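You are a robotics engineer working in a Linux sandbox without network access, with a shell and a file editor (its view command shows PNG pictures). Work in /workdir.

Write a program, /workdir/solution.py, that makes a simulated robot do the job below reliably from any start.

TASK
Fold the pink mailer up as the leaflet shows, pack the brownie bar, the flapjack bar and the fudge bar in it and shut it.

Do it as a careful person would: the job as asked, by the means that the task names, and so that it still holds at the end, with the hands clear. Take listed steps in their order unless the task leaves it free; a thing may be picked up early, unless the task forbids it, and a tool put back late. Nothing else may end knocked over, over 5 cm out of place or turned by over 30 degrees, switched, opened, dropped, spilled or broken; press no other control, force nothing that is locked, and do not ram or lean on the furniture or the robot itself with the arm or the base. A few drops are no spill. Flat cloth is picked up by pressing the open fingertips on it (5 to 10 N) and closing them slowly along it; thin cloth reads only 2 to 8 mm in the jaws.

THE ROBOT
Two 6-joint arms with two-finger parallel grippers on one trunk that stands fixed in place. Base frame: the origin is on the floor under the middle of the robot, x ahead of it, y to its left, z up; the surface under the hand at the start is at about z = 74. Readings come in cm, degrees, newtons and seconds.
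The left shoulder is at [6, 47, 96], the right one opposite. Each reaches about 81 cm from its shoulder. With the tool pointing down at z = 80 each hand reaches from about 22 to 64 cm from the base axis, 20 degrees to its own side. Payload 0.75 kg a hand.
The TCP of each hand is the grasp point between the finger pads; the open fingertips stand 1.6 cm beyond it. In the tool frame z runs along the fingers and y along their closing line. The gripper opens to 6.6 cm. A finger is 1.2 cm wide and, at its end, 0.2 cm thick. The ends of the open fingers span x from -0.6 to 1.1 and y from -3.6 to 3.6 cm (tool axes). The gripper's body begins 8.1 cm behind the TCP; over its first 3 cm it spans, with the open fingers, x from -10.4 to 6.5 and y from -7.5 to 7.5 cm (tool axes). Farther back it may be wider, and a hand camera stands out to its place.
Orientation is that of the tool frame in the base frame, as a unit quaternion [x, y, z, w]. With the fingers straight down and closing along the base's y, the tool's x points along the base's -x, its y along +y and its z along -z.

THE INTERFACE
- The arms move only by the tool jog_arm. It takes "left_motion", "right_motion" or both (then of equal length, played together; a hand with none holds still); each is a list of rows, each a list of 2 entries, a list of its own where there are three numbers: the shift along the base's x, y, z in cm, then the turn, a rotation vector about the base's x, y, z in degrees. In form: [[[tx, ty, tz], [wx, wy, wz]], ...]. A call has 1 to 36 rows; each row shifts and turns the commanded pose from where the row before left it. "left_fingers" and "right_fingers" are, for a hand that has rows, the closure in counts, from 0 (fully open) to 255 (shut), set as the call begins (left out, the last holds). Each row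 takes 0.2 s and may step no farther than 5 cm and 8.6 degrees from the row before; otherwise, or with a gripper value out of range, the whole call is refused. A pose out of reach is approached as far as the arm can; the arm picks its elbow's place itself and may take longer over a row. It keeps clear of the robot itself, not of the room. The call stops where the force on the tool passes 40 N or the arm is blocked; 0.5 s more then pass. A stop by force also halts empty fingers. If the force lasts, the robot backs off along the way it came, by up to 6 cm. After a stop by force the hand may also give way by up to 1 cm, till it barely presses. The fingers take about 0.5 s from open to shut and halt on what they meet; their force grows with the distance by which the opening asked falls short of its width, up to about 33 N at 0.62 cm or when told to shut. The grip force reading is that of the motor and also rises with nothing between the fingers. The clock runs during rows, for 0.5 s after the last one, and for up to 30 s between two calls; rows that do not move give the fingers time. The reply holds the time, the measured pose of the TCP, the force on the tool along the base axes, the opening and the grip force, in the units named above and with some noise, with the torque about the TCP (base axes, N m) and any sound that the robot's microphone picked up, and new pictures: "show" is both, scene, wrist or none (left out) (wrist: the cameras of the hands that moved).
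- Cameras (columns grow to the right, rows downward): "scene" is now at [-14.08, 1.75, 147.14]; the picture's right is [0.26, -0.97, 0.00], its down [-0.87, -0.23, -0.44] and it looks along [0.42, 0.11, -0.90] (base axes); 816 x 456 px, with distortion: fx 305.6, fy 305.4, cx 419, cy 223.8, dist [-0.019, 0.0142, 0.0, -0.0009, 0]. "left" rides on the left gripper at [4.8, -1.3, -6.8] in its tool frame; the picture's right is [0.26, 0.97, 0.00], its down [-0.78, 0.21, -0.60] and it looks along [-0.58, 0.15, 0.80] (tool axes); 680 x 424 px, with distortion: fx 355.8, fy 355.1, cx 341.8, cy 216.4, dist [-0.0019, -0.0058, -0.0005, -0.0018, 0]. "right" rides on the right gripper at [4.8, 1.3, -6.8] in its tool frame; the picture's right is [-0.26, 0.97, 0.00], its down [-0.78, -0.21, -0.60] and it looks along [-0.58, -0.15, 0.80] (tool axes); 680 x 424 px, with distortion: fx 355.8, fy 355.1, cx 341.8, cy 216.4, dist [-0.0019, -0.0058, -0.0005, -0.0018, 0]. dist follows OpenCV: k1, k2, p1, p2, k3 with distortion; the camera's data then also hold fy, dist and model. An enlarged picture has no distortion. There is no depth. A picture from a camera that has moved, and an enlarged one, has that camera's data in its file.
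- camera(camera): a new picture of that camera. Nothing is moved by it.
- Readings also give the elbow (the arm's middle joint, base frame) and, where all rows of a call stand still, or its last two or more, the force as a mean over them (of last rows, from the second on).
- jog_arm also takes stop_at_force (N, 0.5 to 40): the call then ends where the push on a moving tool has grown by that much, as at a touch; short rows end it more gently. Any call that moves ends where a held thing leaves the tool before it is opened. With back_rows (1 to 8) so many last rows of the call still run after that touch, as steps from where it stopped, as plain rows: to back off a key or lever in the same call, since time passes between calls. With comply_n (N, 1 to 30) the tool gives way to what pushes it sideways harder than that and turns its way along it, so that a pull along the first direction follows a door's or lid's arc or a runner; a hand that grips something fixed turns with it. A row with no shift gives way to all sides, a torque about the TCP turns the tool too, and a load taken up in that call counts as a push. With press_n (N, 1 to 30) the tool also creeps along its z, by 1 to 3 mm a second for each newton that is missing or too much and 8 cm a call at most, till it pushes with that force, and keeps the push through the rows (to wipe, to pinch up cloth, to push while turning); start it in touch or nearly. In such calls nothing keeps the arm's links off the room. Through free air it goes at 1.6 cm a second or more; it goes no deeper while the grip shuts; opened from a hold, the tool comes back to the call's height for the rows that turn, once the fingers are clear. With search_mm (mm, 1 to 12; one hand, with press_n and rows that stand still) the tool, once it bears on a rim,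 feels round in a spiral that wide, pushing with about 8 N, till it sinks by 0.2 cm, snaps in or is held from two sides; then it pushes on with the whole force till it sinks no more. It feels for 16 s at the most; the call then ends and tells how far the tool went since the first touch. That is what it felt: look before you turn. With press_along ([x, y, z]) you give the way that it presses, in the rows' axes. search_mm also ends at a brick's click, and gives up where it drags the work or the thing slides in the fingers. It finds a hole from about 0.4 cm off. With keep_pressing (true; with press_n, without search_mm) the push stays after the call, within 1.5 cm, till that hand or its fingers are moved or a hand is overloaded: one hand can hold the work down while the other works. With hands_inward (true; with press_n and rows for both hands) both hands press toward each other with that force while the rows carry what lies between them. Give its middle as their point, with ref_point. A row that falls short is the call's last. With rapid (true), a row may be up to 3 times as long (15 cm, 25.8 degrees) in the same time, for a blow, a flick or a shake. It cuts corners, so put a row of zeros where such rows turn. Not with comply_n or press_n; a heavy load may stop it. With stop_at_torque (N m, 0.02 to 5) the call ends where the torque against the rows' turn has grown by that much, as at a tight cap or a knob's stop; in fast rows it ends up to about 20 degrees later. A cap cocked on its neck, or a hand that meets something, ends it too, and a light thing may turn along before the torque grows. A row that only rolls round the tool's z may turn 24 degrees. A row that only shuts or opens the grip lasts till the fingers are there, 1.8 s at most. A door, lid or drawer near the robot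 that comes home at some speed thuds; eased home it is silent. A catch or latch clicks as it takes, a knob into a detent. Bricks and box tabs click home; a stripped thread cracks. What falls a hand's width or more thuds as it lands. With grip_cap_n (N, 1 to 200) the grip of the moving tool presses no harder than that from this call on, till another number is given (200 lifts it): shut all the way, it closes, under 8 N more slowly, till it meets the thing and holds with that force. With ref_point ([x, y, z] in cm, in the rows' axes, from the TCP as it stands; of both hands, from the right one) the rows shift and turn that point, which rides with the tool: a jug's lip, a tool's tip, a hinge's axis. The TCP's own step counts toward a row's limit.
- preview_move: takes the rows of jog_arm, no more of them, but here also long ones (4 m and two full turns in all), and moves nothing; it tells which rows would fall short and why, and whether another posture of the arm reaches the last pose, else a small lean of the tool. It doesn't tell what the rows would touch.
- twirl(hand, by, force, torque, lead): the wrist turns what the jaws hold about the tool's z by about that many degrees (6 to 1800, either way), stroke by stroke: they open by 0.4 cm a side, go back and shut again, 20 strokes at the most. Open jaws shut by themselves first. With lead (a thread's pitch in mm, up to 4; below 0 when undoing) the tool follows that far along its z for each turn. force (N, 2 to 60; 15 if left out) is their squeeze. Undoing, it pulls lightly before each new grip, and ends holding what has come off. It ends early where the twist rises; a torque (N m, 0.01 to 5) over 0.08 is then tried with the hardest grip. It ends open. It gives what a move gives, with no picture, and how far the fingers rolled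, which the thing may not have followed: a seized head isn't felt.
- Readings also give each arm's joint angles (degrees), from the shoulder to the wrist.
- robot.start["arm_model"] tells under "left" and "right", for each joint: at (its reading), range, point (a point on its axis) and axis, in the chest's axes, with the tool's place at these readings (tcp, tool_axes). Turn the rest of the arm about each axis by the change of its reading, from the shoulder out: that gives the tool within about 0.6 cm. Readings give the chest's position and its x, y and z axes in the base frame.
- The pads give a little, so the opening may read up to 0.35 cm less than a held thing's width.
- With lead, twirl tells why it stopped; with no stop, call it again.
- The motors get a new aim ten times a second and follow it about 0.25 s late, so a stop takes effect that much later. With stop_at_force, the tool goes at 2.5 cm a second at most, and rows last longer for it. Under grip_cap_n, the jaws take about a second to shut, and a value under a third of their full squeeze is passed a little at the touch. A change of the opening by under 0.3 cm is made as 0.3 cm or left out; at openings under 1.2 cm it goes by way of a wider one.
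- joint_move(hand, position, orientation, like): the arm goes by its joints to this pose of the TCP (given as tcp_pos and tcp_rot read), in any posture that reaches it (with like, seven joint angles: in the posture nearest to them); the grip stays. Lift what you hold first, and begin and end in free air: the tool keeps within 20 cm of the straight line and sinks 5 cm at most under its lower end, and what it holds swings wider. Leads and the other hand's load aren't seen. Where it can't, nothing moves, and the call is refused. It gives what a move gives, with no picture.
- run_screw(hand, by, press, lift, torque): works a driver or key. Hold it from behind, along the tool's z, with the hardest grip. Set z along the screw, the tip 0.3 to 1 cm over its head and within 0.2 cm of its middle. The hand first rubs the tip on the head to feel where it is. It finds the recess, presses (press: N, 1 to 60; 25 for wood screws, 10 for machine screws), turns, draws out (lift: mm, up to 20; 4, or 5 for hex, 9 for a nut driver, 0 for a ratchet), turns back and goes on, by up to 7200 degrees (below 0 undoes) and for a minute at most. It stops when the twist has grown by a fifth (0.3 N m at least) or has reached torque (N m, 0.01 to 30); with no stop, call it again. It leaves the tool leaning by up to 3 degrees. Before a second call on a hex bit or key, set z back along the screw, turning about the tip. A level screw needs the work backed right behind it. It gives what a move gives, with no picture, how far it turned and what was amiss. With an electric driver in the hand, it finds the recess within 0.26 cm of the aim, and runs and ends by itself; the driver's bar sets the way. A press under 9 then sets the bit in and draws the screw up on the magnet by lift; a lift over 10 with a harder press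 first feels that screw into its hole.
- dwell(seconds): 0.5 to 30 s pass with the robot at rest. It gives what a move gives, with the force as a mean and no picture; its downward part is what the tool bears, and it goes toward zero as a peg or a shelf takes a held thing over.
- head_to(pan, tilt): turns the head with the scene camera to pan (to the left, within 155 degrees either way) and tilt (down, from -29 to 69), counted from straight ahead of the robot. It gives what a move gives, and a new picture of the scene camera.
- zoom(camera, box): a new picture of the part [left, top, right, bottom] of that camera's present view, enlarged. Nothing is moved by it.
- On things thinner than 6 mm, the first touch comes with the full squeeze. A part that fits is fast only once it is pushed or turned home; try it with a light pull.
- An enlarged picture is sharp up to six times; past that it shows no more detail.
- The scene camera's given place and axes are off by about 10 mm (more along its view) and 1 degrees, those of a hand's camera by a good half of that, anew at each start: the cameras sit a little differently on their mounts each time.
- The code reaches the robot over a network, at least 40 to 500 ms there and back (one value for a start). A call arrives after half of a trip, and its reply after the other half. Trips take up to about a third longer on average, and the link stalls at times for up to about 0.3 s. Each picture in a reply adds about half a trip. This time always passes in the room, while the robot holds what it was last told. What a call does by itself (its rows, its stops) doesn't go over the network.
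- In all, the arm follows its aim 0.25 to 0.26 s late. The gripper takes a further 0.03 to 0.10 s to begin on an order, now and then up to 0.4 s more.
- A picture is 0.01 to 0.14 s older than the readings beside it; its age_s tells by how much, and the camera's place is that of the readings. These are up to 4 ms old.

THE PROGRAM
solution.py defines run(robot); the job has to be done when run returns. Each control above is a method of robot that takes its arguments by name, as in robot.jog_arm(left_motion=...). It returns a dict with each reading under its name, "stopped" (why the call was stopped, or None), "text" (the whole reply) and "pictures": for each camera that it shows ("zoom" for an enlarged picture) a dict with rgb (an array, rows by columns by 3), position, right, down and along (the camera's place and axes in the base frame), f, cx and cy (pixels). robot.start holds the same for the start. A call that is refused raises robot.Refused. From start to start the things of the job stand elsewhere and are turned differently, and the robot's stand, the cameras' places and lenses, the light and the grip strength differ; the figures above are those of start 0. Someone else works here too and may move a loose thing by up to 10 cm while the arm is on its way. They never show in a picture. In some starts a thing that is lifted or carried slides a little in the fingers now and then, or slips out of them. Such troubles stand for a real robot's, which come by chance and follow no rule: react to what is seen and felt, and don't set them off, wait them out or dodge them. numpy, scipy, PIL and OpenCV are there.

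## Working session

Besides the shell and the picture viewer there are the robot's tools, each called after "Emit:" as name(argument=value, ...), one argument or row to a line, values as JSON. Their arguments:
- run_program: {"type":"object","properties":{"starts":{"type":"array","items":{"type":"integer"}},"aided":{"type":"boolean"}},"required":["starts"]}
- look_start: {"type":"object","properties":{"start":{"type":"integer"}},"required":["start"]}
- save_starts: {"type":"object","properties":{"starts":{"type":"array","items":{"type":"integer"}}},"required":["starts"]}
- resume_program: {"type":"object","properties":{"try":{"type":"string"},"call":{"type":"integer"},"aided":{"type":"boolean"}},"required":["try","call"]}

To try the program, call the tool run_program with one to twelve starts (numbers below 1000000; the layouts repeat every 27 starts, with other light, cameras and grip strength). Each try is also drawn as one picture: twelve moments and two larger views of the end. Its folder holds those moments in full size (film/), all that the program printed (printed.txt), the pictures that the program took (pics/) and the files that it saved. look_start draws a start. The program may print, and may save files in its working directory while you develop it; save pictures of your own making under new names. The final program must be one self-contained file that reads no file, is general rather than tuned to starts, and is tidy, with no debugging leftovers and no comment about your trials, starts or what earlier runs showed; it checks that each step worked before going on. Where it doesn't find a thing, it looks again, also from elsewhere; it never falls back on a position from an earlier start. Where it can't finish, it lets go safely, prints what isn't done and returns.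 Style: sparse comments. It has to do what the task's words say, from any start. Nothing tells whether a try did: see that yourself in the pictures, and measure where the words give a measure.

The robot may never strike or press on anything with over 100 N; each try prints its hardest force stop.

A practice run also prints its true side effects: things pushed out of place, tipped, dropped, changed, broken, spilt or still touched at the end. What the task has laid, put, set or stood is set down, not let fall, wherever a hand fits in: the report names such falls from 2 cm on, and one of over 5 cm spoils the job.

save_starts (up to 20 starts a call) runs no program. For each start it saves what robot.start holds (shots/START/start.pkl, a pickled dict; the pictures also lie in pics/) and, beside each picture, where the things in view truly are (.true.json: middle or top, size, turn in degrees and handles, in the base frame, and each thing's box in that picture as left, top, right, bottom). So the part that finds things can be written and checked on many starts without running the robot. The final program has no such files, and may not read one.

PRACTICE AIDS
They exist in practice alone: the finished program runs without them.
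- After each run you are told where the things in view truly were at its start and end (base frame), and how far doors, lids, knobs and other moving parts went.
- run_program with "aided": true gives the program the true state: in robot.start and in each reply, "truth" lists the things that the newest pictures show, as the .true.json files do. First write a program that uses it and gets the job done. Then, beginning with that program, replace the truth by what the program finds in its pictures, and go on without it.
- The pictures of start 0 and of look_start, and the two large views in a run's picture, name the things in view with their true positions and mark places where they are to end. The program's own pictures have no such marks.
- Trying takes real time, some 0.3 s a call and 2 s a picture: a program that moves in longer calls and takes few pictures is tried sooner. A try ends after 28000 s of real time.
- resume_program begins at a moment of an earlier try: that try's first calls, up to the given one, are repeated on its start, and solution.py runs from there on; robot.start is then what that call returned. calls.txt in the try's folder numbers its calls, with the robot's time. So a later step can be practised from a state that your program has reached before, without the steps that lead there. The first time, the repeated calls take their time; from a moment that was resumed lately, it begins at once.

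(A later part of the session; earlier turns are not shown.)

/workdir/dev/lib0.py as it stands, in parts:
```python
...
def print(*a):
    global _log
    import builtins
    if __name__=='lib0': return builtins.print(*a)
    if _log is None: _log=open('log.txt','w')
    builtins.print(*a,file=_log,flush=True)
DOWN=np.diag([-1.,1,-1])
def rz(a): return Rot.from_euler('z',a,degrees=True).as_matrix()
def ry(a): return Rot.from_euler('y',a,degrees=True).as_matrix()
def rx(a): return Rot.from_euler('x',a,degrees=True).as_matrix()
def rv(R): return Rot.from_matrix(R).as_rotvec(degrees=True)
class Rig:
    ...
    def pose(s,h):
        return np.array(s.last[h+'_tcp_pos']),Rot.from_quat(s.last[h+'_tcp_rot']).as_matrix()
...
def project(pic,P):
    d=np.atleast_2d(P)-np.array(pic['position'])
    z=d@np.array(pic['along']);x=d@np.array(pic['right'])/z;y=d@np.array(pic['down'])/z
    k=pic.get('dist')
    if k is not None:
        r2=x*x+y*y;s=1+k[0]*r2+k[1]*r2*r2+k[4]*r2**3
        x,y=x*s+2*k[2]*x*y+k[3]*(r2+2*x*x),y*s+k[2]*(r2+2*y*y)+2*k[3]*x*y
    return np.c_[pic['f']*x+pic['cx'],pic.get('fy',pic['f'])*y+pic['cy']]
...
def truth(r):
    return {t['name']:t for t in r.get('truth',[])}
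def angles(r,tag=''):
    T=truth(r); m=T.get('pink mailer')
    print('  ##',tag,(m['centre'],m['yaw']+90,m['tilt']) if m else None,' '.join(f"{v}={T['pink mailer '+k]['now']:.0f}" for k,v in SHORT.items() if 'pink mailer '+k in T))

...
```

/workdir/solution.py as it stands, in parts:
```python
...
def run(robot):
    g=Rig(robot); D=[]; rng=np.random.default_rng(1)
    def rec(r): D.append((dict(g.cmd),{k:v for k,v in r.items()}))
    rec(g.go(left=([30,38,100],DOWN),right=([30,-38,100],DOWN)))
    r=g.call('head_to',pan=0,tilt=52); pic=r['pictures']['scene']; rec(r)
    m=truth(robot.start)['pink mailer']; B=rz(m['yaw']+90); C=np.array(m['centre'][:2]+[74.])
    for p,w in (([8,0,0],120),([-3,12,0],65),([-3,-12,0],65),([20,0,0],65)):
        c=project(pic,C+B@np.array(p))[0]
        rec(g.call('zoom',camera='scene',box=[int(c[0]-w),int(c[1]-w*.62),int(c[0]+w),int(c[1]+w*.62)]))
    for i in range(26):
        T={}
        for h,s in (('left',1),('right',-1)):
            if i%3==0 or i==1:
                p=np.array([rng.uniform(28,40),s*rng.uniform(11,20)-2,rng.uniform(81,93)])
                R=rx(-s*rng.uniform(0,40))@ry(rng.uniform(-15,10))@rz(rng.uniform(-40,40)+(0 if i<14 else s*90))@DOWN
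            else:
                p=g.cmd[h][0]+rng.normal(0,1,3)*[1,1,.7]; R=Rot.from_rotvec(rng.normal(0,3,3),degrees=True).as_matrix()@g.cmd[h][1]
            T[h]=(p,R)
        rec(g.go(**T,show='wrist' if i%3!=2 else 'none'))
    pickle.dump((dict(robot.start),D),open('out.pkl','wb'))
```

View /tmp/m.png

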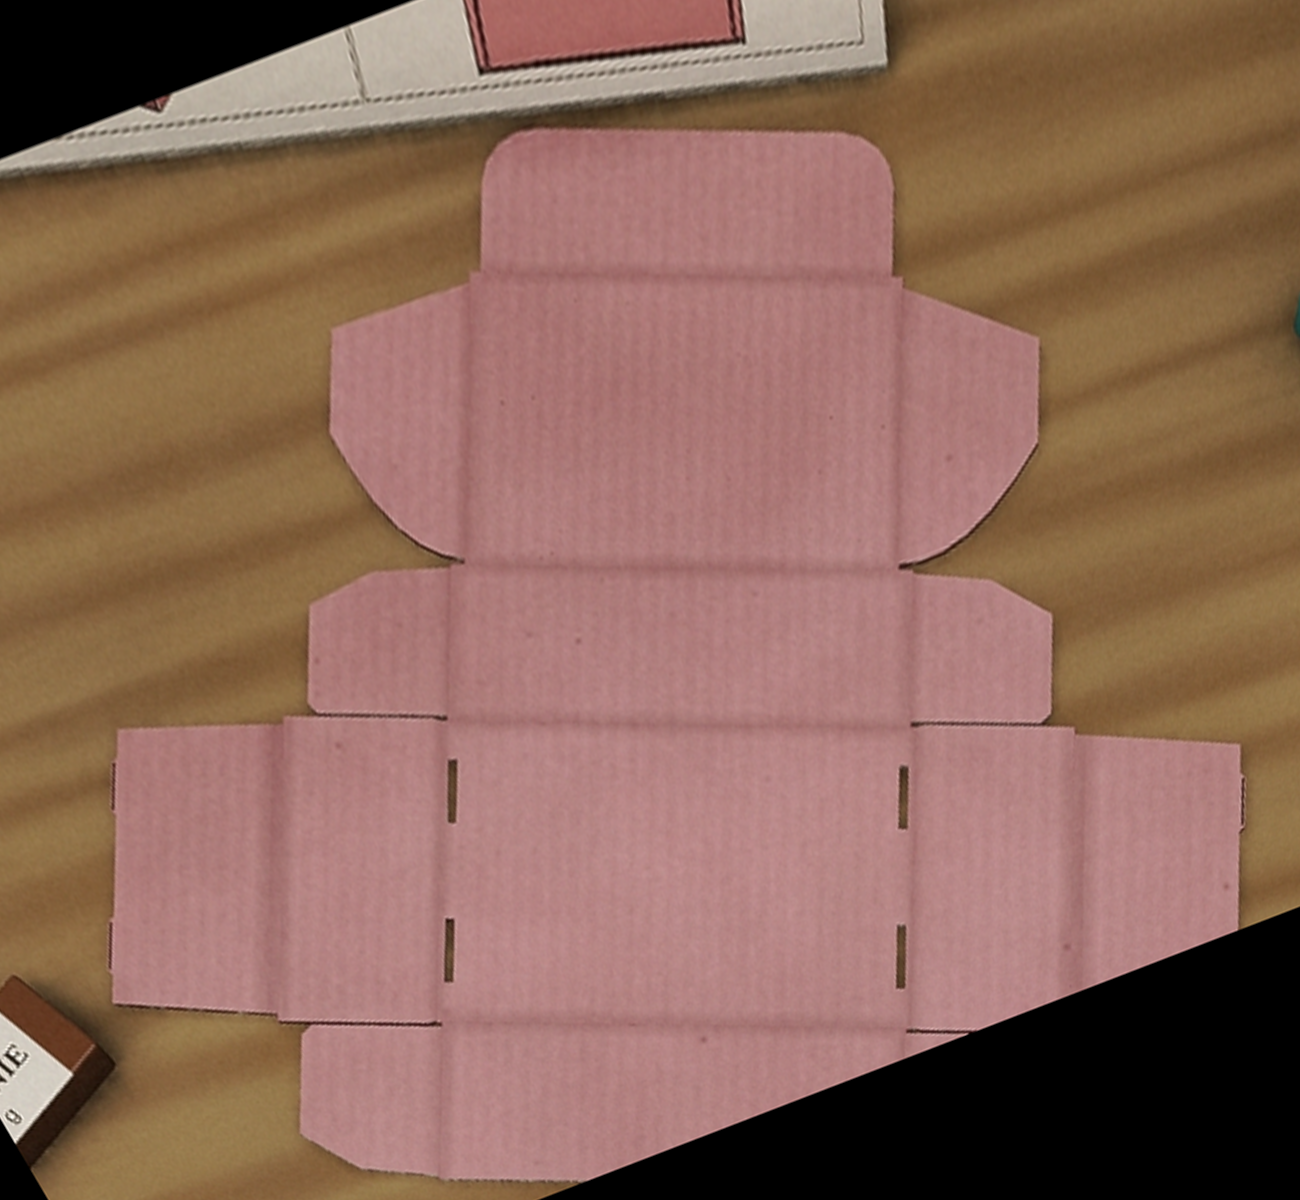

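```bash
cd /workdir; cat > dev/kin.py <<'E'
from lib0 import *
SIDE={'left':1,'right':-1}
R0=ry(-90)@DOWN
UP,UA,FORE,HAND=30.585,11.23,30.,19.97
def chain(h,q):
    s=SIDE[h]; p=np.array([6,47.*s,96]); R=rz(-s*q[0]); pts=[p,p]; ax=[np.array([0,0,-s*1.]),R[:,1]]
    p=p+R@ry(q[1]+UA)@[0,0,UP]; pts+=[p,p]; R=R@ry(q[1]+q[2]-90); ax+=[R[:,1],-s*R[:,0]]
    p=p+FORE*R[:,0]; R=R@rx(-s*q[3]); pts+=[p,p]; ax.append(R[:,1]); R=R@ry(q[4]); ax.append(-s*R[:,0]); R=R@rx(-s*q[5])
    return p+HAND*R[:,0],R@R0,np.array(pts),np.array(ax)
def jac(h,q):
    p,R,pts,ax=chain(h,q); return np.r_[np.cross(ax,p-pts).T,ax.T]
def ik(h,p,R,near):
    s=SIDE[h]; w=p-HAND*R[:,2]-[6,47.*s,96]; r=np.hypot(*w[:2]); d=np.linalg.norm(w)
    q0=-s*np.degrees(np.arctan2(w[1],w[0]))
    a=np.degrees(np.arccos(np.clip((UP*UP+d*d-FORE*FORE)/(2*UP*d),-1,1))); b=np.degrees(np.arccos(np.clip((FORE*FORE+d*d-UP*UP)/(2*FORE*d),-1,1)))
    e=np.degrees(np.arctan2(w[2],r)); q1=90-e-a-UA; q2=(b-e)+90-q1
    M=(rz(-s*q0)@ry(q1+q2-90)).T@R@R0.T
    a4,q4,a6=Rot.from_matrix(M).as_euler('XYX',degrees=True)
    best=None
    for c in ([-s*a4,q4,-s*a6],[-s*a4+180,-q4,-s*a6+180]):
        c=np.array(c); c[[0,2]]=near[[3,5]]+(c[[0,2]]-near[[3,5]]+180)%360-180
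        if best is None or np.abs(c-near[3:]).sum()<np.abs(best-near[3:]).sum(): best=c
    return np.r_[q0,q1,q2,best]
E
cat > /tmp/v.py <<E
import sys,pickle,cv2; sys.path.insert(0,'dev')
from kin import *
st,D=pickle.load(open('runs/011_start11/out.pkl','rb'))
for h in SIDE:
    rows=[];pq=None
    for cmd,r in D:
        if h+'_tcp_pos' not in r: continue
        if any('out of reach' in k for k in r): break
        qr=np.delete(r[h+'_joint angles'],2)
        p=np.array(r[h+'_tcp_pos']);R=Rot.from_quat(r[h+'_tcp_rot']).as_matrix()
        q=ik(h,p,R,qr);qc=ik(h,*cmd[h],qr)
        J=jac(h,q);J[:3]/=100
        tau=J.T@np.r_[r[h+'_contact_force'],r[h+'_torque']]
        rows.append(np.r_[qc-q,tau,q-qr,(qc-pq) if pq is not None else q*0]);pq=qc
        if h=='right':print((qc-q),tau,rows[-1][18:].round(0))
    A=np.array(rows)
    print(h,'fk err',A[:,12:18].mean(0),A[:,12:18].std(0))
    for j in range(6):
        c=np.polyfit(A[:,j],A[:,6+j],1);print(j,c,np.std(A[:,6+j]-np.polyval(c,A[:,j])).round(3),'range',A[:,j].min().round(2),A[:,j].max().round(2))
E
python3 /tmp/v.py
```

```text
left fk err [ 0.01 -0.01  0.03 -0.04 -0.06  0.08] [0.05 0.04 0.05 0.09 0.07 0.11]
0 [-0.27  0.09] 0.568 range -0.8 0.81
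1 [-0.3  0.6] 0.843 range 0.29 2.36
2 [-2.   -3.19] 1.53 range -3.16 0.53
3 [ 0.02 -0.06] 0.24 range -2.07 3.04
4 [ 0.94 -0.51] 1.21 range -0.65 1.73
5 [ 0.   -0.01] 0.083 range -3.3 1.96
[ 0.6   0.11  0.18  0.04 -0.18  0.48] [-0.22 -0.29 -2.47 -0.3  -1.22 -0.14] [ 0. -0.  0. -0.  0.  0.]
[ 0.58  0.15  0.1   0.04 -0.15  0.45] [-0.21 -0.01 -2.33 -0.32 -1.33 -0.12] [0. 0. 0. 0. 0. 0.]
[ 0.04  0.91 -1.79  0.72  0.51  0.  ] [-0.11  0.7   3.15 -0.38  1.85 -0.18] [ 21.  43. -29.   4. -12.  17.]
[ 0.34 -0.36 -0.47  0.08  0.28 -0.35] [-0.32  0.4  -2.56  0.01 -1.67  0.09] [  8. -16.  20.   3. -16. -30.]
[-0.16  0.02 -0.39  0.14  0.1  -0.56] [-0.25 -0.81 -2.98  0.28 -1.44  0.08] [ -7.   0.   1.  10.  -2. -15.]
[-0.79  0.05 -0.15  1.75  0.08 -1.62] [-0.09  0.27 -2.41  0.1  -1.47 -0.18] [-7. -2.  9. 10. -3. 52.]
[-0.78 -0.3  -0.13  1.29 -0.01 -1.71] [-0.16  0.33 -2.23  0.26 -1.29 -0.03] [-1. -2.  2. -2. -3.  0.]
[-0.59  1.23 -1.25  1.76  0.48 -1.77] [ 0.78  0.48  2.85 -0.19  1.47  0.04] [-1.  4. -2.  3.  2. -1.]
[-0.04  0.86 -1.27 -0.44 -0.07  0.46] [ 0.83 -1.02  1.42 -0.04  1.11  0.06] [ -3.   8.  -0.  23. -18. -81.]
[ 0.28  0.83 -1.76 -1.71  0.71  2.01] [ 0.19  0.2   2.23 -0.4   0.97 -0.12] [ 1.  1. -2. -7. -0. 15.]
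[ 0.09 -0.42 -0.67 -1.03  0.32  1.48] [-0.86  1.39 -1.33 -0.04 -0.92 -0.08] [ 2. -2.  2.  1. -6.  4.]
[-0.27  0.21 -0.55  1.11  0.75 -1.41] [-0.56  0.65 -2.25  0.04 -1.43 -0.1 ] [ 10.  -8.   6. -10.   8.  27.]
[-0.1   0.52 -0.39  0.92  0.27 -0.92] [-0.54 -0.42 -1.66  0.04 -0.7  -0.04] [ 3.  0.  1. -3. -2.  4.]
[-0.32  0.14 -0.2   1.03  0.46 -1.08] [-0.18 -0.18 -1.87  0.26 -0.6   0.04] [ -3.  -0.   5.  17.  -3. -19.]
[-0.31  0.63 -1.23  0.77  0.13 -0.76] [ 0.03  0.94  3.34 -0.18  1.78 -0.09] [  3.   7. -33. -43.  41.  76.]
[-0.89  0.63 -1.23  1.32  0.3  -1.37] [0.56 0.07 2.7  0.08 1.74 0.11] [-2.  2. -2.  2.  1. -5.]
[-0.78 -0.34 -0.25  1.29 -0.13 -0.64] [-0.24 -0.55 -2.5  -0.15 -1.42 -0.16] [-0. -1.  4.  1. -6.  2.]
right fk err [ 0.02 -0.03  0.04 -0.03 -0.07  0.09] [0.05 0.05 0.05 0.12 0.07 0.14]
0 [-0.26 -0.13] 0.422 range -0.89 0.6
1 [-0.06  0.14] 0.612 range -0.42 1.23
2 [-3.56 -2.92] 0.993 range -1.79 0.18
3 [ 0.09 -0.1 ] 0.198 range -1.71 1.76
4 [ 1.56 -0.62] 1.263 range -0.18 0.75
5 [-0.02 -0.06] 0.093 range -1.77 2.01
```

```bash
cd /workdir; cat > /tmp/v.py <<E
import sys,pickle,cv2; sys.path.insert(0,'dev')
from kin import *
st,D=pickle.load(open('runs/011_start11/out.pkl','rb'))
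for h in ['right','left']:
    print(h,st[h+'_tcp_rot'],st[h+'_contact_force'])
    pc=None
    for cmd,r in D:
        if h+'_tcp_pos' not in r: continue
        if any('out of reach' in k for k in r): break
        qr=np.delete(r[h+'_joint angles'],2)
        p=np.array(r[h+'_tcp_pos']);R=Rot.from_quat(r[h+'_tcp_rot']).as_matrix()
        q=ik(h,p,R,qr);qc=ik(h,*cmd[h],qr)
        if h=='right' or 1: print(qr.round(0),'|',p-cmd[h][0],rv(R@cmd[h][1].T).round(1),r[h+'_contact_force'],(qc-pc).round(0) if pc is not None else '')
        pc=qc
E
python3 /tmp/v.py
```

```text
right [-0.002, 1.0, -0.003, -0.008] [-0.8, 1.0, 0.8]
[ 20. -18. 120.   0.  78.  20.] | [ 0.11 -0.26  0.14] [ 0.  -0.1 -0.1] [6.9, 1.0, 2.8] 
[ 20. -18. 120.   0.  78.  20.] | [ 0.08 -0.26  0.12] [ 0.  -0.1 -0.1] [7.4, 1.3, 1.8] [0. 0. 0. 0. 0. 0.]
[42. 24. 94.  3. 65. 37.] | [-0.37 -0.69 -0.14] [-0.7 -0.2  0.3] [-6.6, -7.1, 0.1] [ 21.  43. -29.   4. -12.  17.]
[ 49.   9. 112.   7.  49.   8.] | [ 0.06 -0.34 -0.47] [-0.5  0.4 -0.7] [6.3, 7.1, -2.2] [  8. -16.  20.   3. -16. -30.]
[ 43.   9. 113.  17.  47.  -7.] | [-0.21 -0.1  -0.19] [-0.3  0.3 -0.3] [5.6, 5.7, 1.1] [ -7.   0.   1.  10.  -2. -15.]
[ 37.   7. 122.  26.  44.  47.] | [-0.28 -0.08 -0.18] [-1.2 -0.2  0.4] [6.2, 5.5, -2.9] [-7. -2.  9. 10. -3. 52.]
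[ 36.   5. 124.  24.  42.  47.] | [-0.36  0.01 -0.34] [-1.1  0.4 -0. ] [6.1, 5.1, -2.6] [-1. -2.  2. -2. -3.  0.]
[ 35.   8. 123.  27.  43.  46.] | [-0.52 -0.43  0.07] [-1.1 -0.6 -0.1] [-7.1, -3.8, 0.6] [-1.  4. -2.  3.  2. -1.]
[ 32.  16. 123.  52.  26. -37.] | [-0.62 -0.28  0.04] [-0.   0.3  0.1] [-6.1, -2.7, 4.6] [ -3.   8.  -0.  23. -18. -81.]
[ 32.  17. 121.  47.  25. -24.] | [-0.47 -0.52 -0.1 ] [ 0.1 -0.2 -0.1] [-5.2, -4.3, 1.6] [ 1.  1. -2. -7. -0. 15.]
[ 35.  16. 122.  47.  20. -19.] | [-0.29 -0.27 -0.59] [-0.4  0.3  0.3] [6.9, 3.0, -5.1] [ 2. -2.  2.  1. -6.  4.]
[ 44.   7. 128.  35.  28.  10.] | [-0.08 -0.22 -0.16] [-0.5 -0.3 -0.5] [6.4, 5.7, -4.3] [ 10.  -8.   6. -10.   8.  27.]
[ 47.   7. 128.  32.  26.  13.] | [-0.03 -0.18  0.12] [-0.2 -0.4 -0.2] [3.8, 2.4, 0.2] [ 3.  0.  1. -3. -2.  4.]
[ 44.   7. 133.  49.  23.  -6.] | [-0.08 -0.08 -0.06] [-0.4 -0.3 -0.1] [3.7, 4.1, -0.9] [ -3.  -0.   5.  17.  -3. -19.]
[ 47.  14. 101.   6.  64.  69.] | [-0.41 -0.46 -0.16] [-0.9 -0.1 -0.1] [-6.0, -7.2, -1.4] [  3.   7. -33. -43.  41.  76.]
[45. 16. 99.  7. 66. 65.] | [-0.58 -0.27 -0.18] [-1.2 -0.5  0.1] [-7.3, -5.8, 0.8] [-2.  2. -2.  2.  1. -5.]
[ 45.  16. 102.   8.  59.  67.] | [-0.34 -0.08 -0.42] [-1.3 -0.2  0.8] [5.5, 4.8, 0.2] [-0. -1.  4.  1. -6.  2.]
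left [0.003, 1.0, 0.011, -0.007] [1.7, -3.3, 1.4]
[ 20. -19. 120.   1.  78.  20.] | [0.02 0.05 0.49] [-0.9 -0.1  0.3] [5.6, -2.1, 2.5] 
[ 20. -19. 120.   1.  78.  20.] | [-0.04  0.08  0.46] [-0.9  0.   0.2] [6.6, -3.8, 3.0] [0. 0. 0. 0. 0. 0.]
[ 34.  14. 132.  81.  27. -43.] | [-0.68  0.67  0.45] [-0.5  0.3  0.3] [-5.5, 4.1, 3.4] [ 13.  34.   9.  81. -51. -63.]
[ 48.  10. 125.   9.  24.  35.] | [-0.68  0.82 -0.24] [-0.2  0.7  0.2] [0.2, 1.0, -6.5] [ 15.  -5.  -6. -74.  -2.  79.]
[ 54.  10. 125.   6.  23.  44.] | [-0.27  0.5   0.26] [-0.2 -0.1 -0.2] [5.7, -5.5, -3.3] [ 5. -0.  1. -2. -2.  8.]
[ 40.  23. 112.  39.  40.  17.] | [-0.79  0.45  0.61] [-0.2 -0.2  0.3] [-7.9, 4.7, 2.3] [-14.  14. -15.  33.  18. -27.]
[ 36.  24. 111.  43.  43.  11.] | [-0.62  0.55  0.56] [-0.2 -0.3  0.7] [-6.8, 5.6, 2.1] [-3.  1. -0.  4.  4. -6.]
[ 35.  25. 111.  49.  44.   2.] | [-0.28  0.2   0.86] [-0.7 -0.9  0.5] [1.5, -1.5, 3.3] [-2.  1.  1.  6.  0. -8.]
[ 38.  23. 114.  43.  39.  30.] | [-0.26  0.39  0.05] [ 0.2 -0.2  0.8] [7.2, -5.1, -6.0] [ 4. -3.  3. -5. -4. 28.]
[ 37.  23. 114.  43.  40.  30.] | [-0.76  0.32  0.5 ] [ 0.2 -0.7  0.3] [-4.7, 2.8, 0.6] [-2.  1. -1.  0.  1. -0.]
[ 38.  23. 116.  44.  35.  31.] | [-0.23  0.26  0.76] [-0.4 -1.3  0.4] [2.6, -1.6, 1.9] [ 1.  0.  2.  1. -5.  1.]
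[ 51.  24. 106.  13.  45.  57.] | [-0.27  0.67  0.47] [-0.4 -0.9  0.2] [-5.5, 7.7, 1.8] [ 13.   0. -10. -30.  10.  26.]
[49. 32. 95. 17. 55. 52.] | [-0.64  0.6   0.49] [-0.1 -0.9  0.4] [-7.0, 7.3, 3.0] [ -2.   9. -12.   4.  11.  -6.]
[48. 32. 96. 19. 53. 47.] | [-0.38  0.39 -0.04] [ 0.5 -0.3  0.3] [6.1, -7.9, -3.0] [-0. -1.  3.  2. -3. -5.]
[ 47.  15. 106.   8.  37.  80.] | [-0.47  0.16 -0.29] [ 1.  -0.3 -0.2] [7.8, -7.4, -2.3] [ -2. -18.  10.  -9. -16.  32.]
[ 47.  12. 113.   0.  29.  85.] | [-0.1   0.37 -0.07] [ 0.9 -0.2  0.5] [8.3, -6.4, -2.1] [ 1. -3.  8. -8. -9.  5.]
[ 45.  12. 112.   2.  28.  83.] | [-0.74  0.54  0.2 ] [ 0.7 -0.7  0.4] [-7.8, 5.2, 0.9] [-2.  2. -2.  2. -0. -4.]
```

```bash
cd /workdir; cat > /tmp/v.py <<E
import sys,pickle,cv2; sys.path.insert(0,'dev')
from lib0 import *
st,D=pickle.load(open('runs/011_start11/out.pkl','rb'))
m=truth(st)['pink mailer']; B=rz(m['yaw']+90); C=np.array(m['centre'][:2]+[74.2])
src=np.array([(447,718),(912,725),(442,1024),(907,1031),(471,272),(902,277),(284,716),(1074,727),(279,1021)],'f4')
dst=np.array([(6.1,9.35),(6.1,-9.35),(-6.1,9.35),(-6.1,-9.35),(24.42,8.72),(24.42,-8.72),(6.1,15.9),(6.1,-15.9),(-6.1,15.9)],'f4')
H,_=cv2.findHomography(dst,src); print(cv2.perspectiveTransform(src[None],np.linalg.inv(H))[0]-dst)
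def rect(pic,x0,x1,y0,y1,S):
    Y,X=np.meshgrid(np.arange(y1,y0,-1/S),np.arange(x1,x0,-1/S))
    q=cv2.perspectiveTransform(np.c_[X.ravel(),Y.ravel()][None],H)[0]
    P=C+np.c_[33-q[:,1]/25,26-q[:,0]/25,0*X.ravel()]@B.T
    uv=project(pic,P).reshape(*X.shape,2).astype('f4')
    im=cv2.remap(pic['rgb'],uv[...,0],uv[...,1],cv2.INTER_CUBIC)[:,:,::-1].copy()
    for x in range(int(x0),int(x1)+1):
        for y in range(int(y0),int(y1)+1):
            cv2.circle(im,(int((y1-y)*S),int((x1-x)*S)),1,(255,255,0),-1)
        cv2.putText(im,str(x),(0,int((x1-x)*S)+4),0,.4,(255,255,255))
    for y in range(int(y0),int(y1)+1): cv2.putText(im,str(y),(int((y1-y)*S)-6,12),0,.4,(255,255,255))
    return im
a=rect(D[3][1]['pictures']['zoom'],-13.5,6.5,-2,24,40); b=rect(D[5][1]['pictures']['zoom'],11.5,31.5,0,16,40)
cv2.imwrite('/tmp/m.png',np.hstack([a,b]))
pts=[(540,128),(482,180),(481,272),(470,285),(332,328),(330,432),(375,503),(400,528),(430,550),(464,560),(449,567),(371,572),(310,604),(308,703),(318,713),(284,724),(118,729),(114,760),(113,812),(113,1004),(300,1132),(362,1168),(440,1177),(452,760),(452,822),(449,919),(449,981),(1039,338),(1052,613),(1240,744),(893,190)]
print(cv2.perspectiveTransform(np.array([pts],'f4'),np.linalg.inv(H))[0].round(2).tolist())
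E
python3 /tmp/v.py | sed 's/\(\.[0-9][0-9]\)[0-9]*/\1/g'
```

```text
[[ 0.05  0.02]
 [ 0.03 -0.02]
 [-0.04 -0.04]
 [-0.05  0.06]
 [-0.04  0.04]
 [-0.02 -0.06]
 [ 0.04  0.04]
 [ 0.04  0.01]
 [-0.01 -0.05]]
[[30.37, 6.05], [28.19, 8.39], [24.37, 8.35], [23.84, 8.78], [22.0, 14.36], [17.72, 14.35], [14.85, 12.46], [13.84, 11.43], [12.96, 10.18], [12.56, 8.81], [12.27, 9.40], [12.02, 12.56], [10.69, 15.0], [6.67, 14.98], [6.28, 14.56], [5.82, 15.93], [5.51, 22.62], [4.26, 22.76], [2.17, 22.73], [-5.53, 22.53], [-10.52, 14.89], [-11.90, 12.39], [-12.22, 9.27], [4.46, 9.13], [1.96, 9.07], [-1.94, 9.11], [-4.42, 9.06], [21.95, -14.35], [10.73, -14.97], [5.55, -22.55], [27.97, -8.38]]
```

View /tmp/m.png

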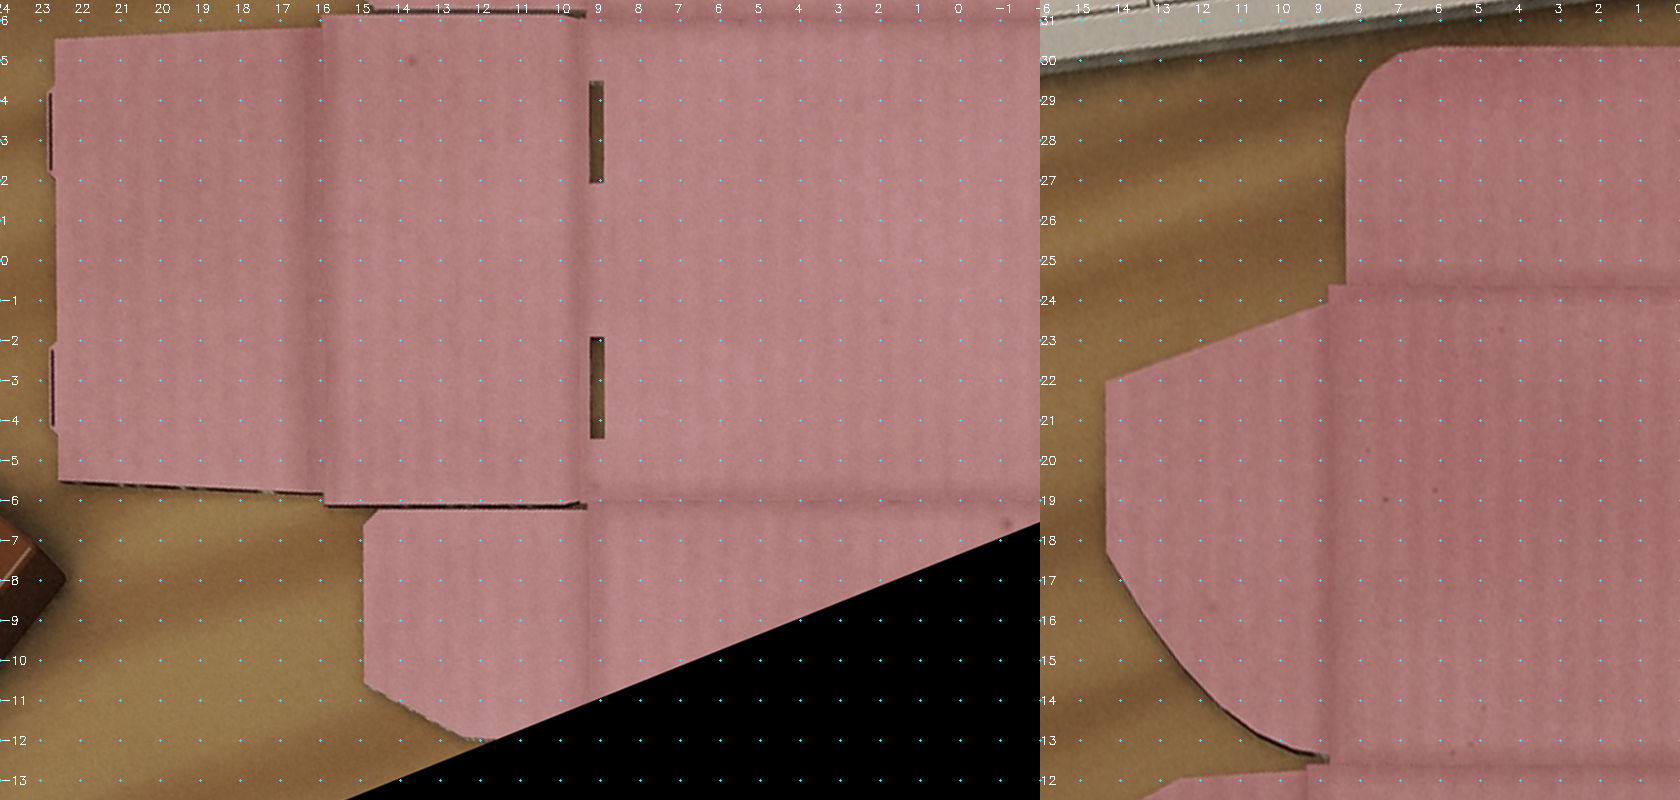

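```bash
cd /workdir
cat > /tmp/v.py <<E
import sys,pickle,cv2; sys.path.insert(0,'dev')
from lib0 import *
ims=[]
for h in ('left','right'):
    A=[];
    for s in range(27):
        st=pickle.load(open(f'shots/{s}/start.pkl','rb')); pic=st['pictures'][h]
        A.append((pic['rgb'].max(2)<75).astype('f4'))
        R=Rot.from_quat(st[h+'_tcp_rot']).as_matrix(); p=np.array(st[h+'_tcp_pos'])
        if s<3: print(h,(pic['position']-p)@R,pic['right']@R,pic['along']@R,pic['f'],pic['cx'],pic['cy'],pic['dist'])
    im=cv2.cvtColor((255-np.mean(A,0)*200).astype('u1'),cv2.COLOR_GRAY2BGR)
    im2=(255*(pic['rgb'][:,:,::-1]/255.)**.5).astype('u1').copy()
    for I in (im,im2):
      for sg in (1,-1):
        for a,b in (((-.3,0,1.6),(-1.9,.4,-3)),((.8,0,1.6),(1.7,.4,-3)),((-.3,.2,1.6),(-1.9,2.1,-3)),((.8,.2,1.6),(1.7,2.1,-3))):
            P=np.array([a,b]);P[:,1]=sg*(P[:,1]+3.3);uv=project(pic,p+P@R.T).astype(int)
            cv2.line(I,tuple(uv[0]),tuple(uv[1]),(0,0,255) if a[0]>0 else (255,0,0),1)
    ims.append(np.vstack([im,im2]))
cv2.imwrite('/tmp/m.png',np.hstack(ims))
E
python3 /tmp/v.py
```

```text
left [ 4.82 -1.26 -6.82] [0.26 0.97 0.  ] [-0.58  0.15  0.8 ] 355.8 341.8 216.4 [-0.   -0.01 -0.   -0.    0.  ]
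left [ 4.77 -1.2  -6.79] [ 0.26  0.97 -0.  ] [-0.58  0.15  0.8 ] 355.8 341.8 216.4 [-0.   -0.01 -0.   -0.    0.  ]
left [ 4.74 -1.19 -6.79] [0.26 0.97 0.  ] [-0.58  0.15  0.8 ] 355.8 341.8 216.4 [-0.   -0.01 -0.   -0.    0.  ]
right [ 4.72  1.12 -6.63] [-0.26  0.97 -0.  ] [-0.58 -0.15  0.8 ] 355.8 341.8 216.4 [-0.   -0.01 -0.   -0.    0.  ]
right [ 4.85  1.16 -6.63] [-0.26  0.97  0.  ] [-0.58 -0.15  0.8 ] 355.8 341.8 216.4 [-0.   -0.01 -0.   -0.    0.  ]
right [ 4.86  1.22 -6.6 ] [-0.26  0.97 -0.  ] [-0.58 -0.15  0.8 ] 355.8 341.8 216.4 [-0.   -0.01 -0.   -0.    0.  ]
```

View /tmp/m.png

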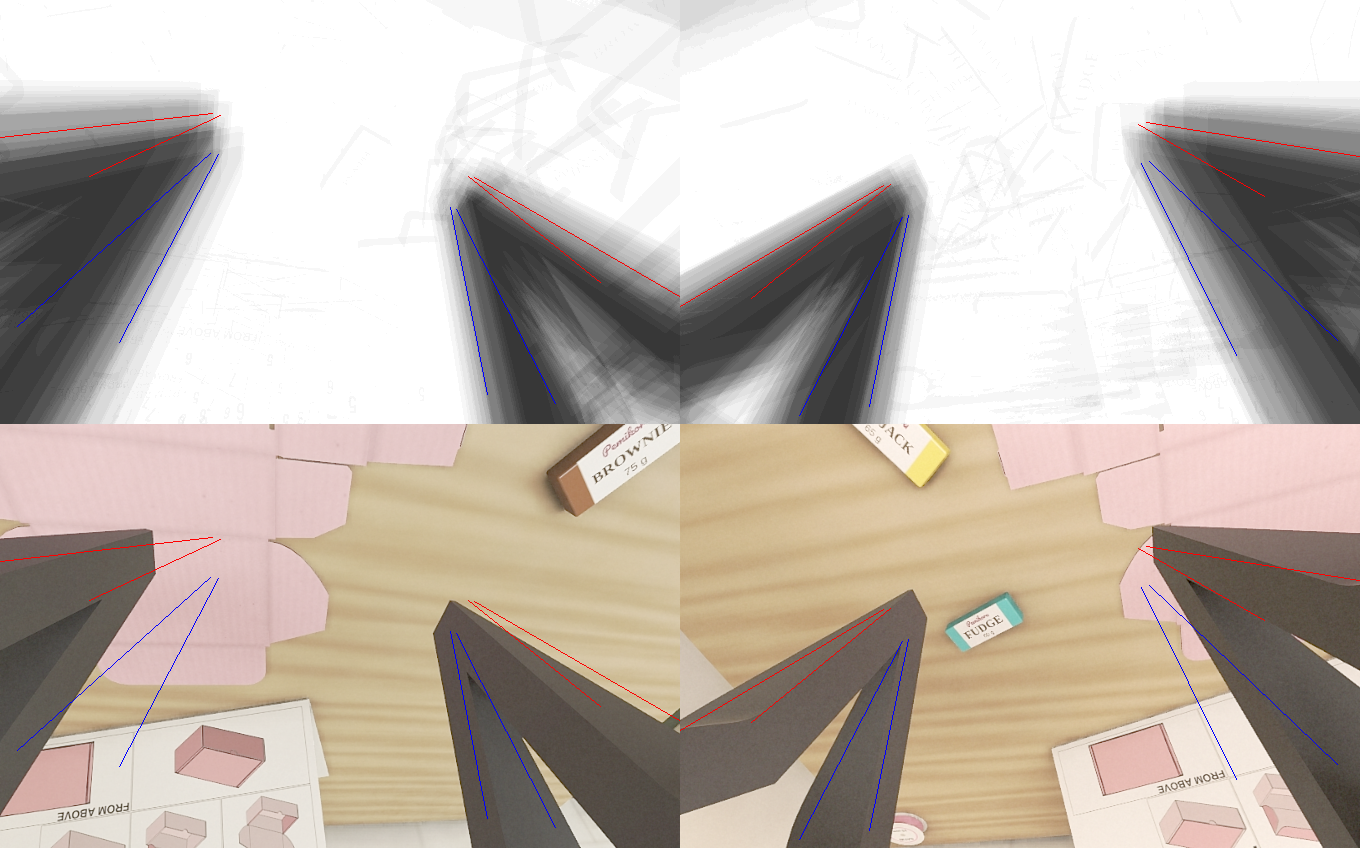

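```bash
cd /workdir; cat > /tmp/v.py <<'E'
import sys,pickle,cv2,itertools; sys.path.insert(0,'dev')
from lib0 import *
from scipy.optimize import least_squares
from scipy.ndimage import map_coordinates as mc
def outline(m,w=3.3):
    xp,xm,z,t,bx,by_,cx,cy=m
    out=[]
    for sg in (1,-1):
        V=np.array([(bx,by_,z-3.5),(xp,t,z),(xp,0,z),(xm,0,z),(cx,cy,z-3.5)]);V[:,1]=sg*(V[:,1]+w)
        for a,b,n in zip(V,V[1:],(10,2,8,10)):
            out+=[(a+(b-a)*(k+.5)/n,(b-a)*sg) for k in range(n)]
    return np.array([o[0] for o in out]),np.array([o[1] for o in out])
def cam(pic,x):
    c=dict(pic);Q=Rot.from_rotvec(x[3:],degrees=True).as_matrix()
    c['position']=pic['position']+x[:3]
    for k in('right','down','along'):c[k]=Q@pic[k]
    return c
def nrm(c,P,T):
    uv=project(c,P);t=project(c,P+.01*T)-uv;t/=np.linalg.norm(t,axis=1)[:,None];return uv,np.c_[-t[:,1],t[:,0]]
m0=np.array([.8,-.3,1.6,.2,1.5,1.65,-1.5,.3]);pics=[];X=[]
for h in('left','right'):
  for s in range(27):
    st=pickle.load(open(f'shots/{s}/start.pkl','rb')); pic=dict(st['pictures'][h])
    R=Rot.from_quat(st[h+'_tcp_rot']).as_matrix(); p=np.array(st[h+'_tcp_pos'])
    pic['position']=(pic['position']-p)@R
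    for k in('right','down','along'):pic[k]=pic[k]@R
    pic['g']=np.log(pic['rgb'].max(2)+25.);pics.append(pic)
    G=cv2.GaussianBlur(pic['g'],(0,0),3);P,T=outline(m0);best=None
    uv,n=nrm(pic,P,T)
    for d in itertools.product(np.arange(-1.2,1.3,.2),repeat=3):
        c=dict(pic);c['position']=pic['position']+d;uv=project(c,P)
        sc=np.mean(mc(G,(uv+7*n)[:,::-1].T,order=1,mode='nearest')-mc(G,(uv-7*n)[:,::-1].T,order=1,mode='nearest'))
        if best is None or abs(sc)>abs(best[0]):best=(sc,d)
    X.append(np.r_[best[1],0,0,0]);sgn=np.sign(best[0])
X=np.array(X);m=m0.copy();print(sgn)
for it,rng in enumerate((16,10,6,4,4)):
    obs=[]
    for pic,x in zip(pics,X):
        uv,n=nrm(cam(pic,x),*outline(m));t=np.arange(-rng,rng+.1,.25);Q=uv[:,None]+t[None,:,None]*n[:,None]
        G=cv2.GaussianBlur(pic['rgb'].max(2).astype('f4'),(0,0),1)
        g=np.gradient(mc(G,[Q[...,1],Q[...,0]],order=3,mode='nearest'),axis=1)*sgn
        k=g.argmax(1);obs.append((uv+t[k][:,None]*n,n,(g.max(1)>1.5)*1.))
    def res1(m,x,i):
        o=obs[i];return np.r_[((project(cam(pics[i],x),outline(m)[0])-o[0])*o[1]).sum(1)*o[2]/.5,x[:3]/.4,x[3:]/.4]
    def res(v):
        return np.concatenate([res1(v[:8],v[8+6*i:14+6*i],i) for i in range(54)])
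    sp=np.zeros((54*66,8+324),bool);sp[:,:8]=1
    for i in range(54):sp[66*i:66*i+66,8+6*i:14+6*i]=1
    r=least_squares(res,np.r_[m,X.ravel()],jac_sparsity=sp,loss='soft_l1',f_scale=2,max_nfev=25,x_scale='jac');m=r.x[:8];X=r.x[8:].reshape(-1,6)
    print(m,np.median(np.abs(r.fun)).round(2),X[:27].mean(0),X[27:].mean(0),X.std(0))
print(np.sort([np.percentile(np.abs(f[:60]),80) for f in r.fun.reshape(54,66)])[-8:])
E
time python3 /tmp/v.py
```

```text
1.0
[ 0.82 -0.18  1.76  0.19  1.53  1.66 -1.42  0.33] 0.23 [-0.07  0.03  0.16 -0.09  0.09 -0.15] [ 0.   -0.11 -0.17 -0.05  0.12  0.08] [0.49 0.36 0.65 0.39 0.33 0.33]
[ 0.83 -0.17  1.76  0.16  1.55  1.64 -1.38  0.32] 0.19 [-0.04  0.04  0.16 -0.05 -0.03 -0.14] [ 0.03 -0.12 -0.16 -0.08 -0.01  0.07] [0.49 0.37 0.65 0.39 0.32 0.31]
[ 0.83 -0.17  1.76  0.16  1.55  1.63 -1.38  0.32] 0.07 [-0.04  0.04  0.16 -0.03 -0.03 -0.14] [ 0.03 -0.12 -0.16 -0.09 -0.02  0.06] [0.49 0.37 0.65 0.38 0.32 0.31]
[ 0.84 -0.16  1.76  0.16  1.56  1.63 -1.37  0.32] 0.06 [-0.03  0.04  0.16 -0.02 -0.03 -0.13] [ 0.04 -0.12 -0.16 -0.1  -0.02  0.06] [0.49 0.37 0.65 0.38 0.32 0.31]
[ 0.84 -0.16  1.76  0.16  1.56  1.63 -1.37  0.32] 0.05 [-0.03  0.04  0.16 -0.03 -0.03 -0.13] [ 0.04 -0.12 -0.16 -0.11 -0.02  0.06] [0.49 0.37 0.65 0.38 0.32 0.31]
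[0.48 0.49 0.49 0.49 0.5  0.52 0.52 0.56]
real	0m40.244s
user	0m40.139s
sys	0m0.260s
```

```bash
cd /workdir; cat > /tmp/v.py <<'E'
import sys,pickle,cv2,json; sys.path.insert(0,'dev')
from lib0 import *
W=[]
for s in range(27):
    st=pickle.load(open(f'shots/{s}/start.pkl','rb'))
    T={t['name']:t for t in json.load(open(f'shots/{s}/pics/000_scene.true.json'))['things']}
    m=T['pink mailer']; B=rz(m['yaw']+90); C=np.array(m['centre'][:2]+[74.2]);o=[]
    for c in ('scene','left','right'):
        pic=st['pictures'][c];im=cv2.GaussianBlur(pic['rgb'].astype('f4'),(0,0),1.2)+8;L=np.log(im)
        a=L[...,0]-L[...,1];b=L[...,2]-L[...,1]
        for pts in ([(x,y,0) for x in range(-4,22,2) for y in range(-6,7,2)],[(x,y*k,0) for x in range(12,28,2) for y in range(18,30,2) for k in(1,-1)]):
            uv=project(pic,C+np.array(pts)@B.T).astype(int);ok=(uv>=0).all(1)&(uv<im.shape[1::-1]).all(1);uv=uv[ok];v=im[uv[:,1],uv[:,0]].max(1)>90;uv=uv[v]
            o.append('%5.2f %5.2f %3d'%(np.median(a[uv[:,1],uv[:,0]]),np.median(b[uv[:,1],uv[:,0]]),np.median(im[uv[:,1],uv[:,0],0])-8) if len(uv)>3 else ' '*15)
    print('%2d'%s,' | '.join(o))
E
python3 /tmp/v.py
```

```text
 0  0.22 -0.04 203 |  0.16 -0.46 162 |  0.21 -0.01 188 |  0.14 -0.41 161 |  0.23 -0.05 237 |  0.17 -0.43 198
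 1  0.26 -0.01 200 |  0.21 -0.45 153 |  0.23  0.01 204 |  0.17 -0.43 160 |  0.24  0.02 189 |  0.13 -0.40 157
 2  0.28 -0.01 175 |  0.25 -0.43 130 |  0.29 -0.01 186 |  0.19 -0.40 154 |  0.30 -0.03 196 |  0.27 -0.48 145
 3  0.28 -0.02 177 |  0.23 -0.44 139 |  0.28  0.01 188 |  0.17 -0.36 158 |  0.23  0.02 188 |  0.19 -0.41 145
 4  0.29 -0.09 204 |  0.23 -0.54 161 |  0.32 -0.05 185 |  0.28 -0.47 144 |  0.36 -0.09 193 |  0.28 -0.51 152
 5  0.32 -0.03 195 |  0.28 -0.44 139 |  0.29 -0.02 151 |  0.26 -0.44 118 |  0.27 -0.02 190 |  0.21 -0.45 148
 6  0.25 -0.01 192 |  0.21 -0.43 131 |  0.26  0.00 202 |  0.19 -0.42 158 |  0.22 -0.00 209 |  0.19 -0.44 149
 7  0.32 -0.04 176 |  0.30 -0.45 123 |  0.30 -0.04 197 |  0.30 -0.46 145 |  0.29 -0.04 181 |  0.28 -0.48 140
 8  0.28 -0.04 198 |  0.22 -0.48 155 |  0.28 -0.03 188 |  0.20 -0.44 156 |  0.31 -0.04 228 |  0.21 -0.47 182
 9  0.29 -0.04 184 |  0.24 -0.48 143 |  0.32 -0.07 189 |  0.23 -0.49 156 |                 |  0.23 -0.46 167
10  0.31  0.03 168 |  0.27 -0.39 127 |  0.30  0.02 165 |  0.25 -0.39 131 |  0.28  0.03 168 |  0.24 -0.36 131
11  0.29 -0.01 186 |  0.22 -0.43 147 |  0.28 -0.01 182 |  0.21 -0.42 149 |  0.26  0.01 190 |  0.16 -0.40 156
12  0.36 -0.11 174 |  0.34 -0.54 131 |  0.31 -0.08 201 |  0.24 -0.51 162 |  0.28 -0.05 185 |  0.24 -0.49 140
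13  0.28  0.04 156 |  0.22 -0.38 116 |  0.28  0.03 189 |  0.19 -0.37 154 |                 |  0.23 -0.40 142
14  0.32  0.00 173 |  0.24 -0.41 123 |  0.30 -0.02 173 |  0.18 -0.39 146 |  0.27  0.01 181 |  0.25 -0.41 116
15  0.31  0.01 184 |  0.26 -0.40 144 |  0.25  0.05 166 |  0.18 -0.35 130 |  0.24  0.01 210 |  0.23 -0.40 152
16  0.27  0.03 203 |  0.21 -0.37 156 |  0.16  0.09 225 |  0.08 -0.29 172 |  0.20  0.03 218 |  0.14 -0.35 172
17  0.33 -0.05 193 |  0.29 -0.49 151 |  0.25 -0.00 188 |  0.20 -0.43 147 |  0.28 -0.00 199 |  0.20 -0.44 166
18  0.31 -0.05 181 |  0.27 -0.47 142 |  0.37 -0.06 168 |  0.25 -0.45 143 |  0.34 -0.50 158 |  0.28 -0.49 157
19  0.28 -0.00 187 |  0.24 -0.43 141 |  0.28 -0.02 181 |  0.23 -0.44 144 |  0.26 -0.01 212 |  0.21 -0.44 154
20  0.25 -0.01 205 |  0.19 -0.44 163 |  0.28 -0.02 189 |  0.22 -0.47 143 |  0.27 -0.04 190 |  0.16 -0.43 163
21  0.33 -0.01 148 |  0.26 -0.42 108 |  0.30 -0.00 159 |  0.23 -0.41 124 |  0.25  0.01 130 |  0.21 -0.42  98
22  0.30 -0.02 171 |  0.25 -0.44 129 |  0.26  0.02 184 |  0.23 -0.42 146 |  0.25 -0.01 179 |  0.15 -0.43 157
23  0.28 -0.08 212 |  0.23 -0.53 167 |  0.31 -0.09 172 |  0.21 -0.50 143 |  0.31 -0.12 200 |  0.24 -0.57 164
24  0.23 -0.02 184 |  0.17 -0.46 140 |  0.17  0.01 191 |  0.11 -0.43 146 |  0.23 -0.04 217 |  0.17 -0.48 157
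25  0.28  0.00 214 |  0.25 -0.42 162 |  0.27  0.02 206 |  0.23 -0.41 152 |  0.28  0.00 191 |  0.22 -0.43 149
26  0.24  0.00 221 |  0.18 -0.41 173 |  0.26 -0.01 200 |  0.16 -0.43 162 |  0.28 -0.04 231 |  0.22 -0.45 172
```

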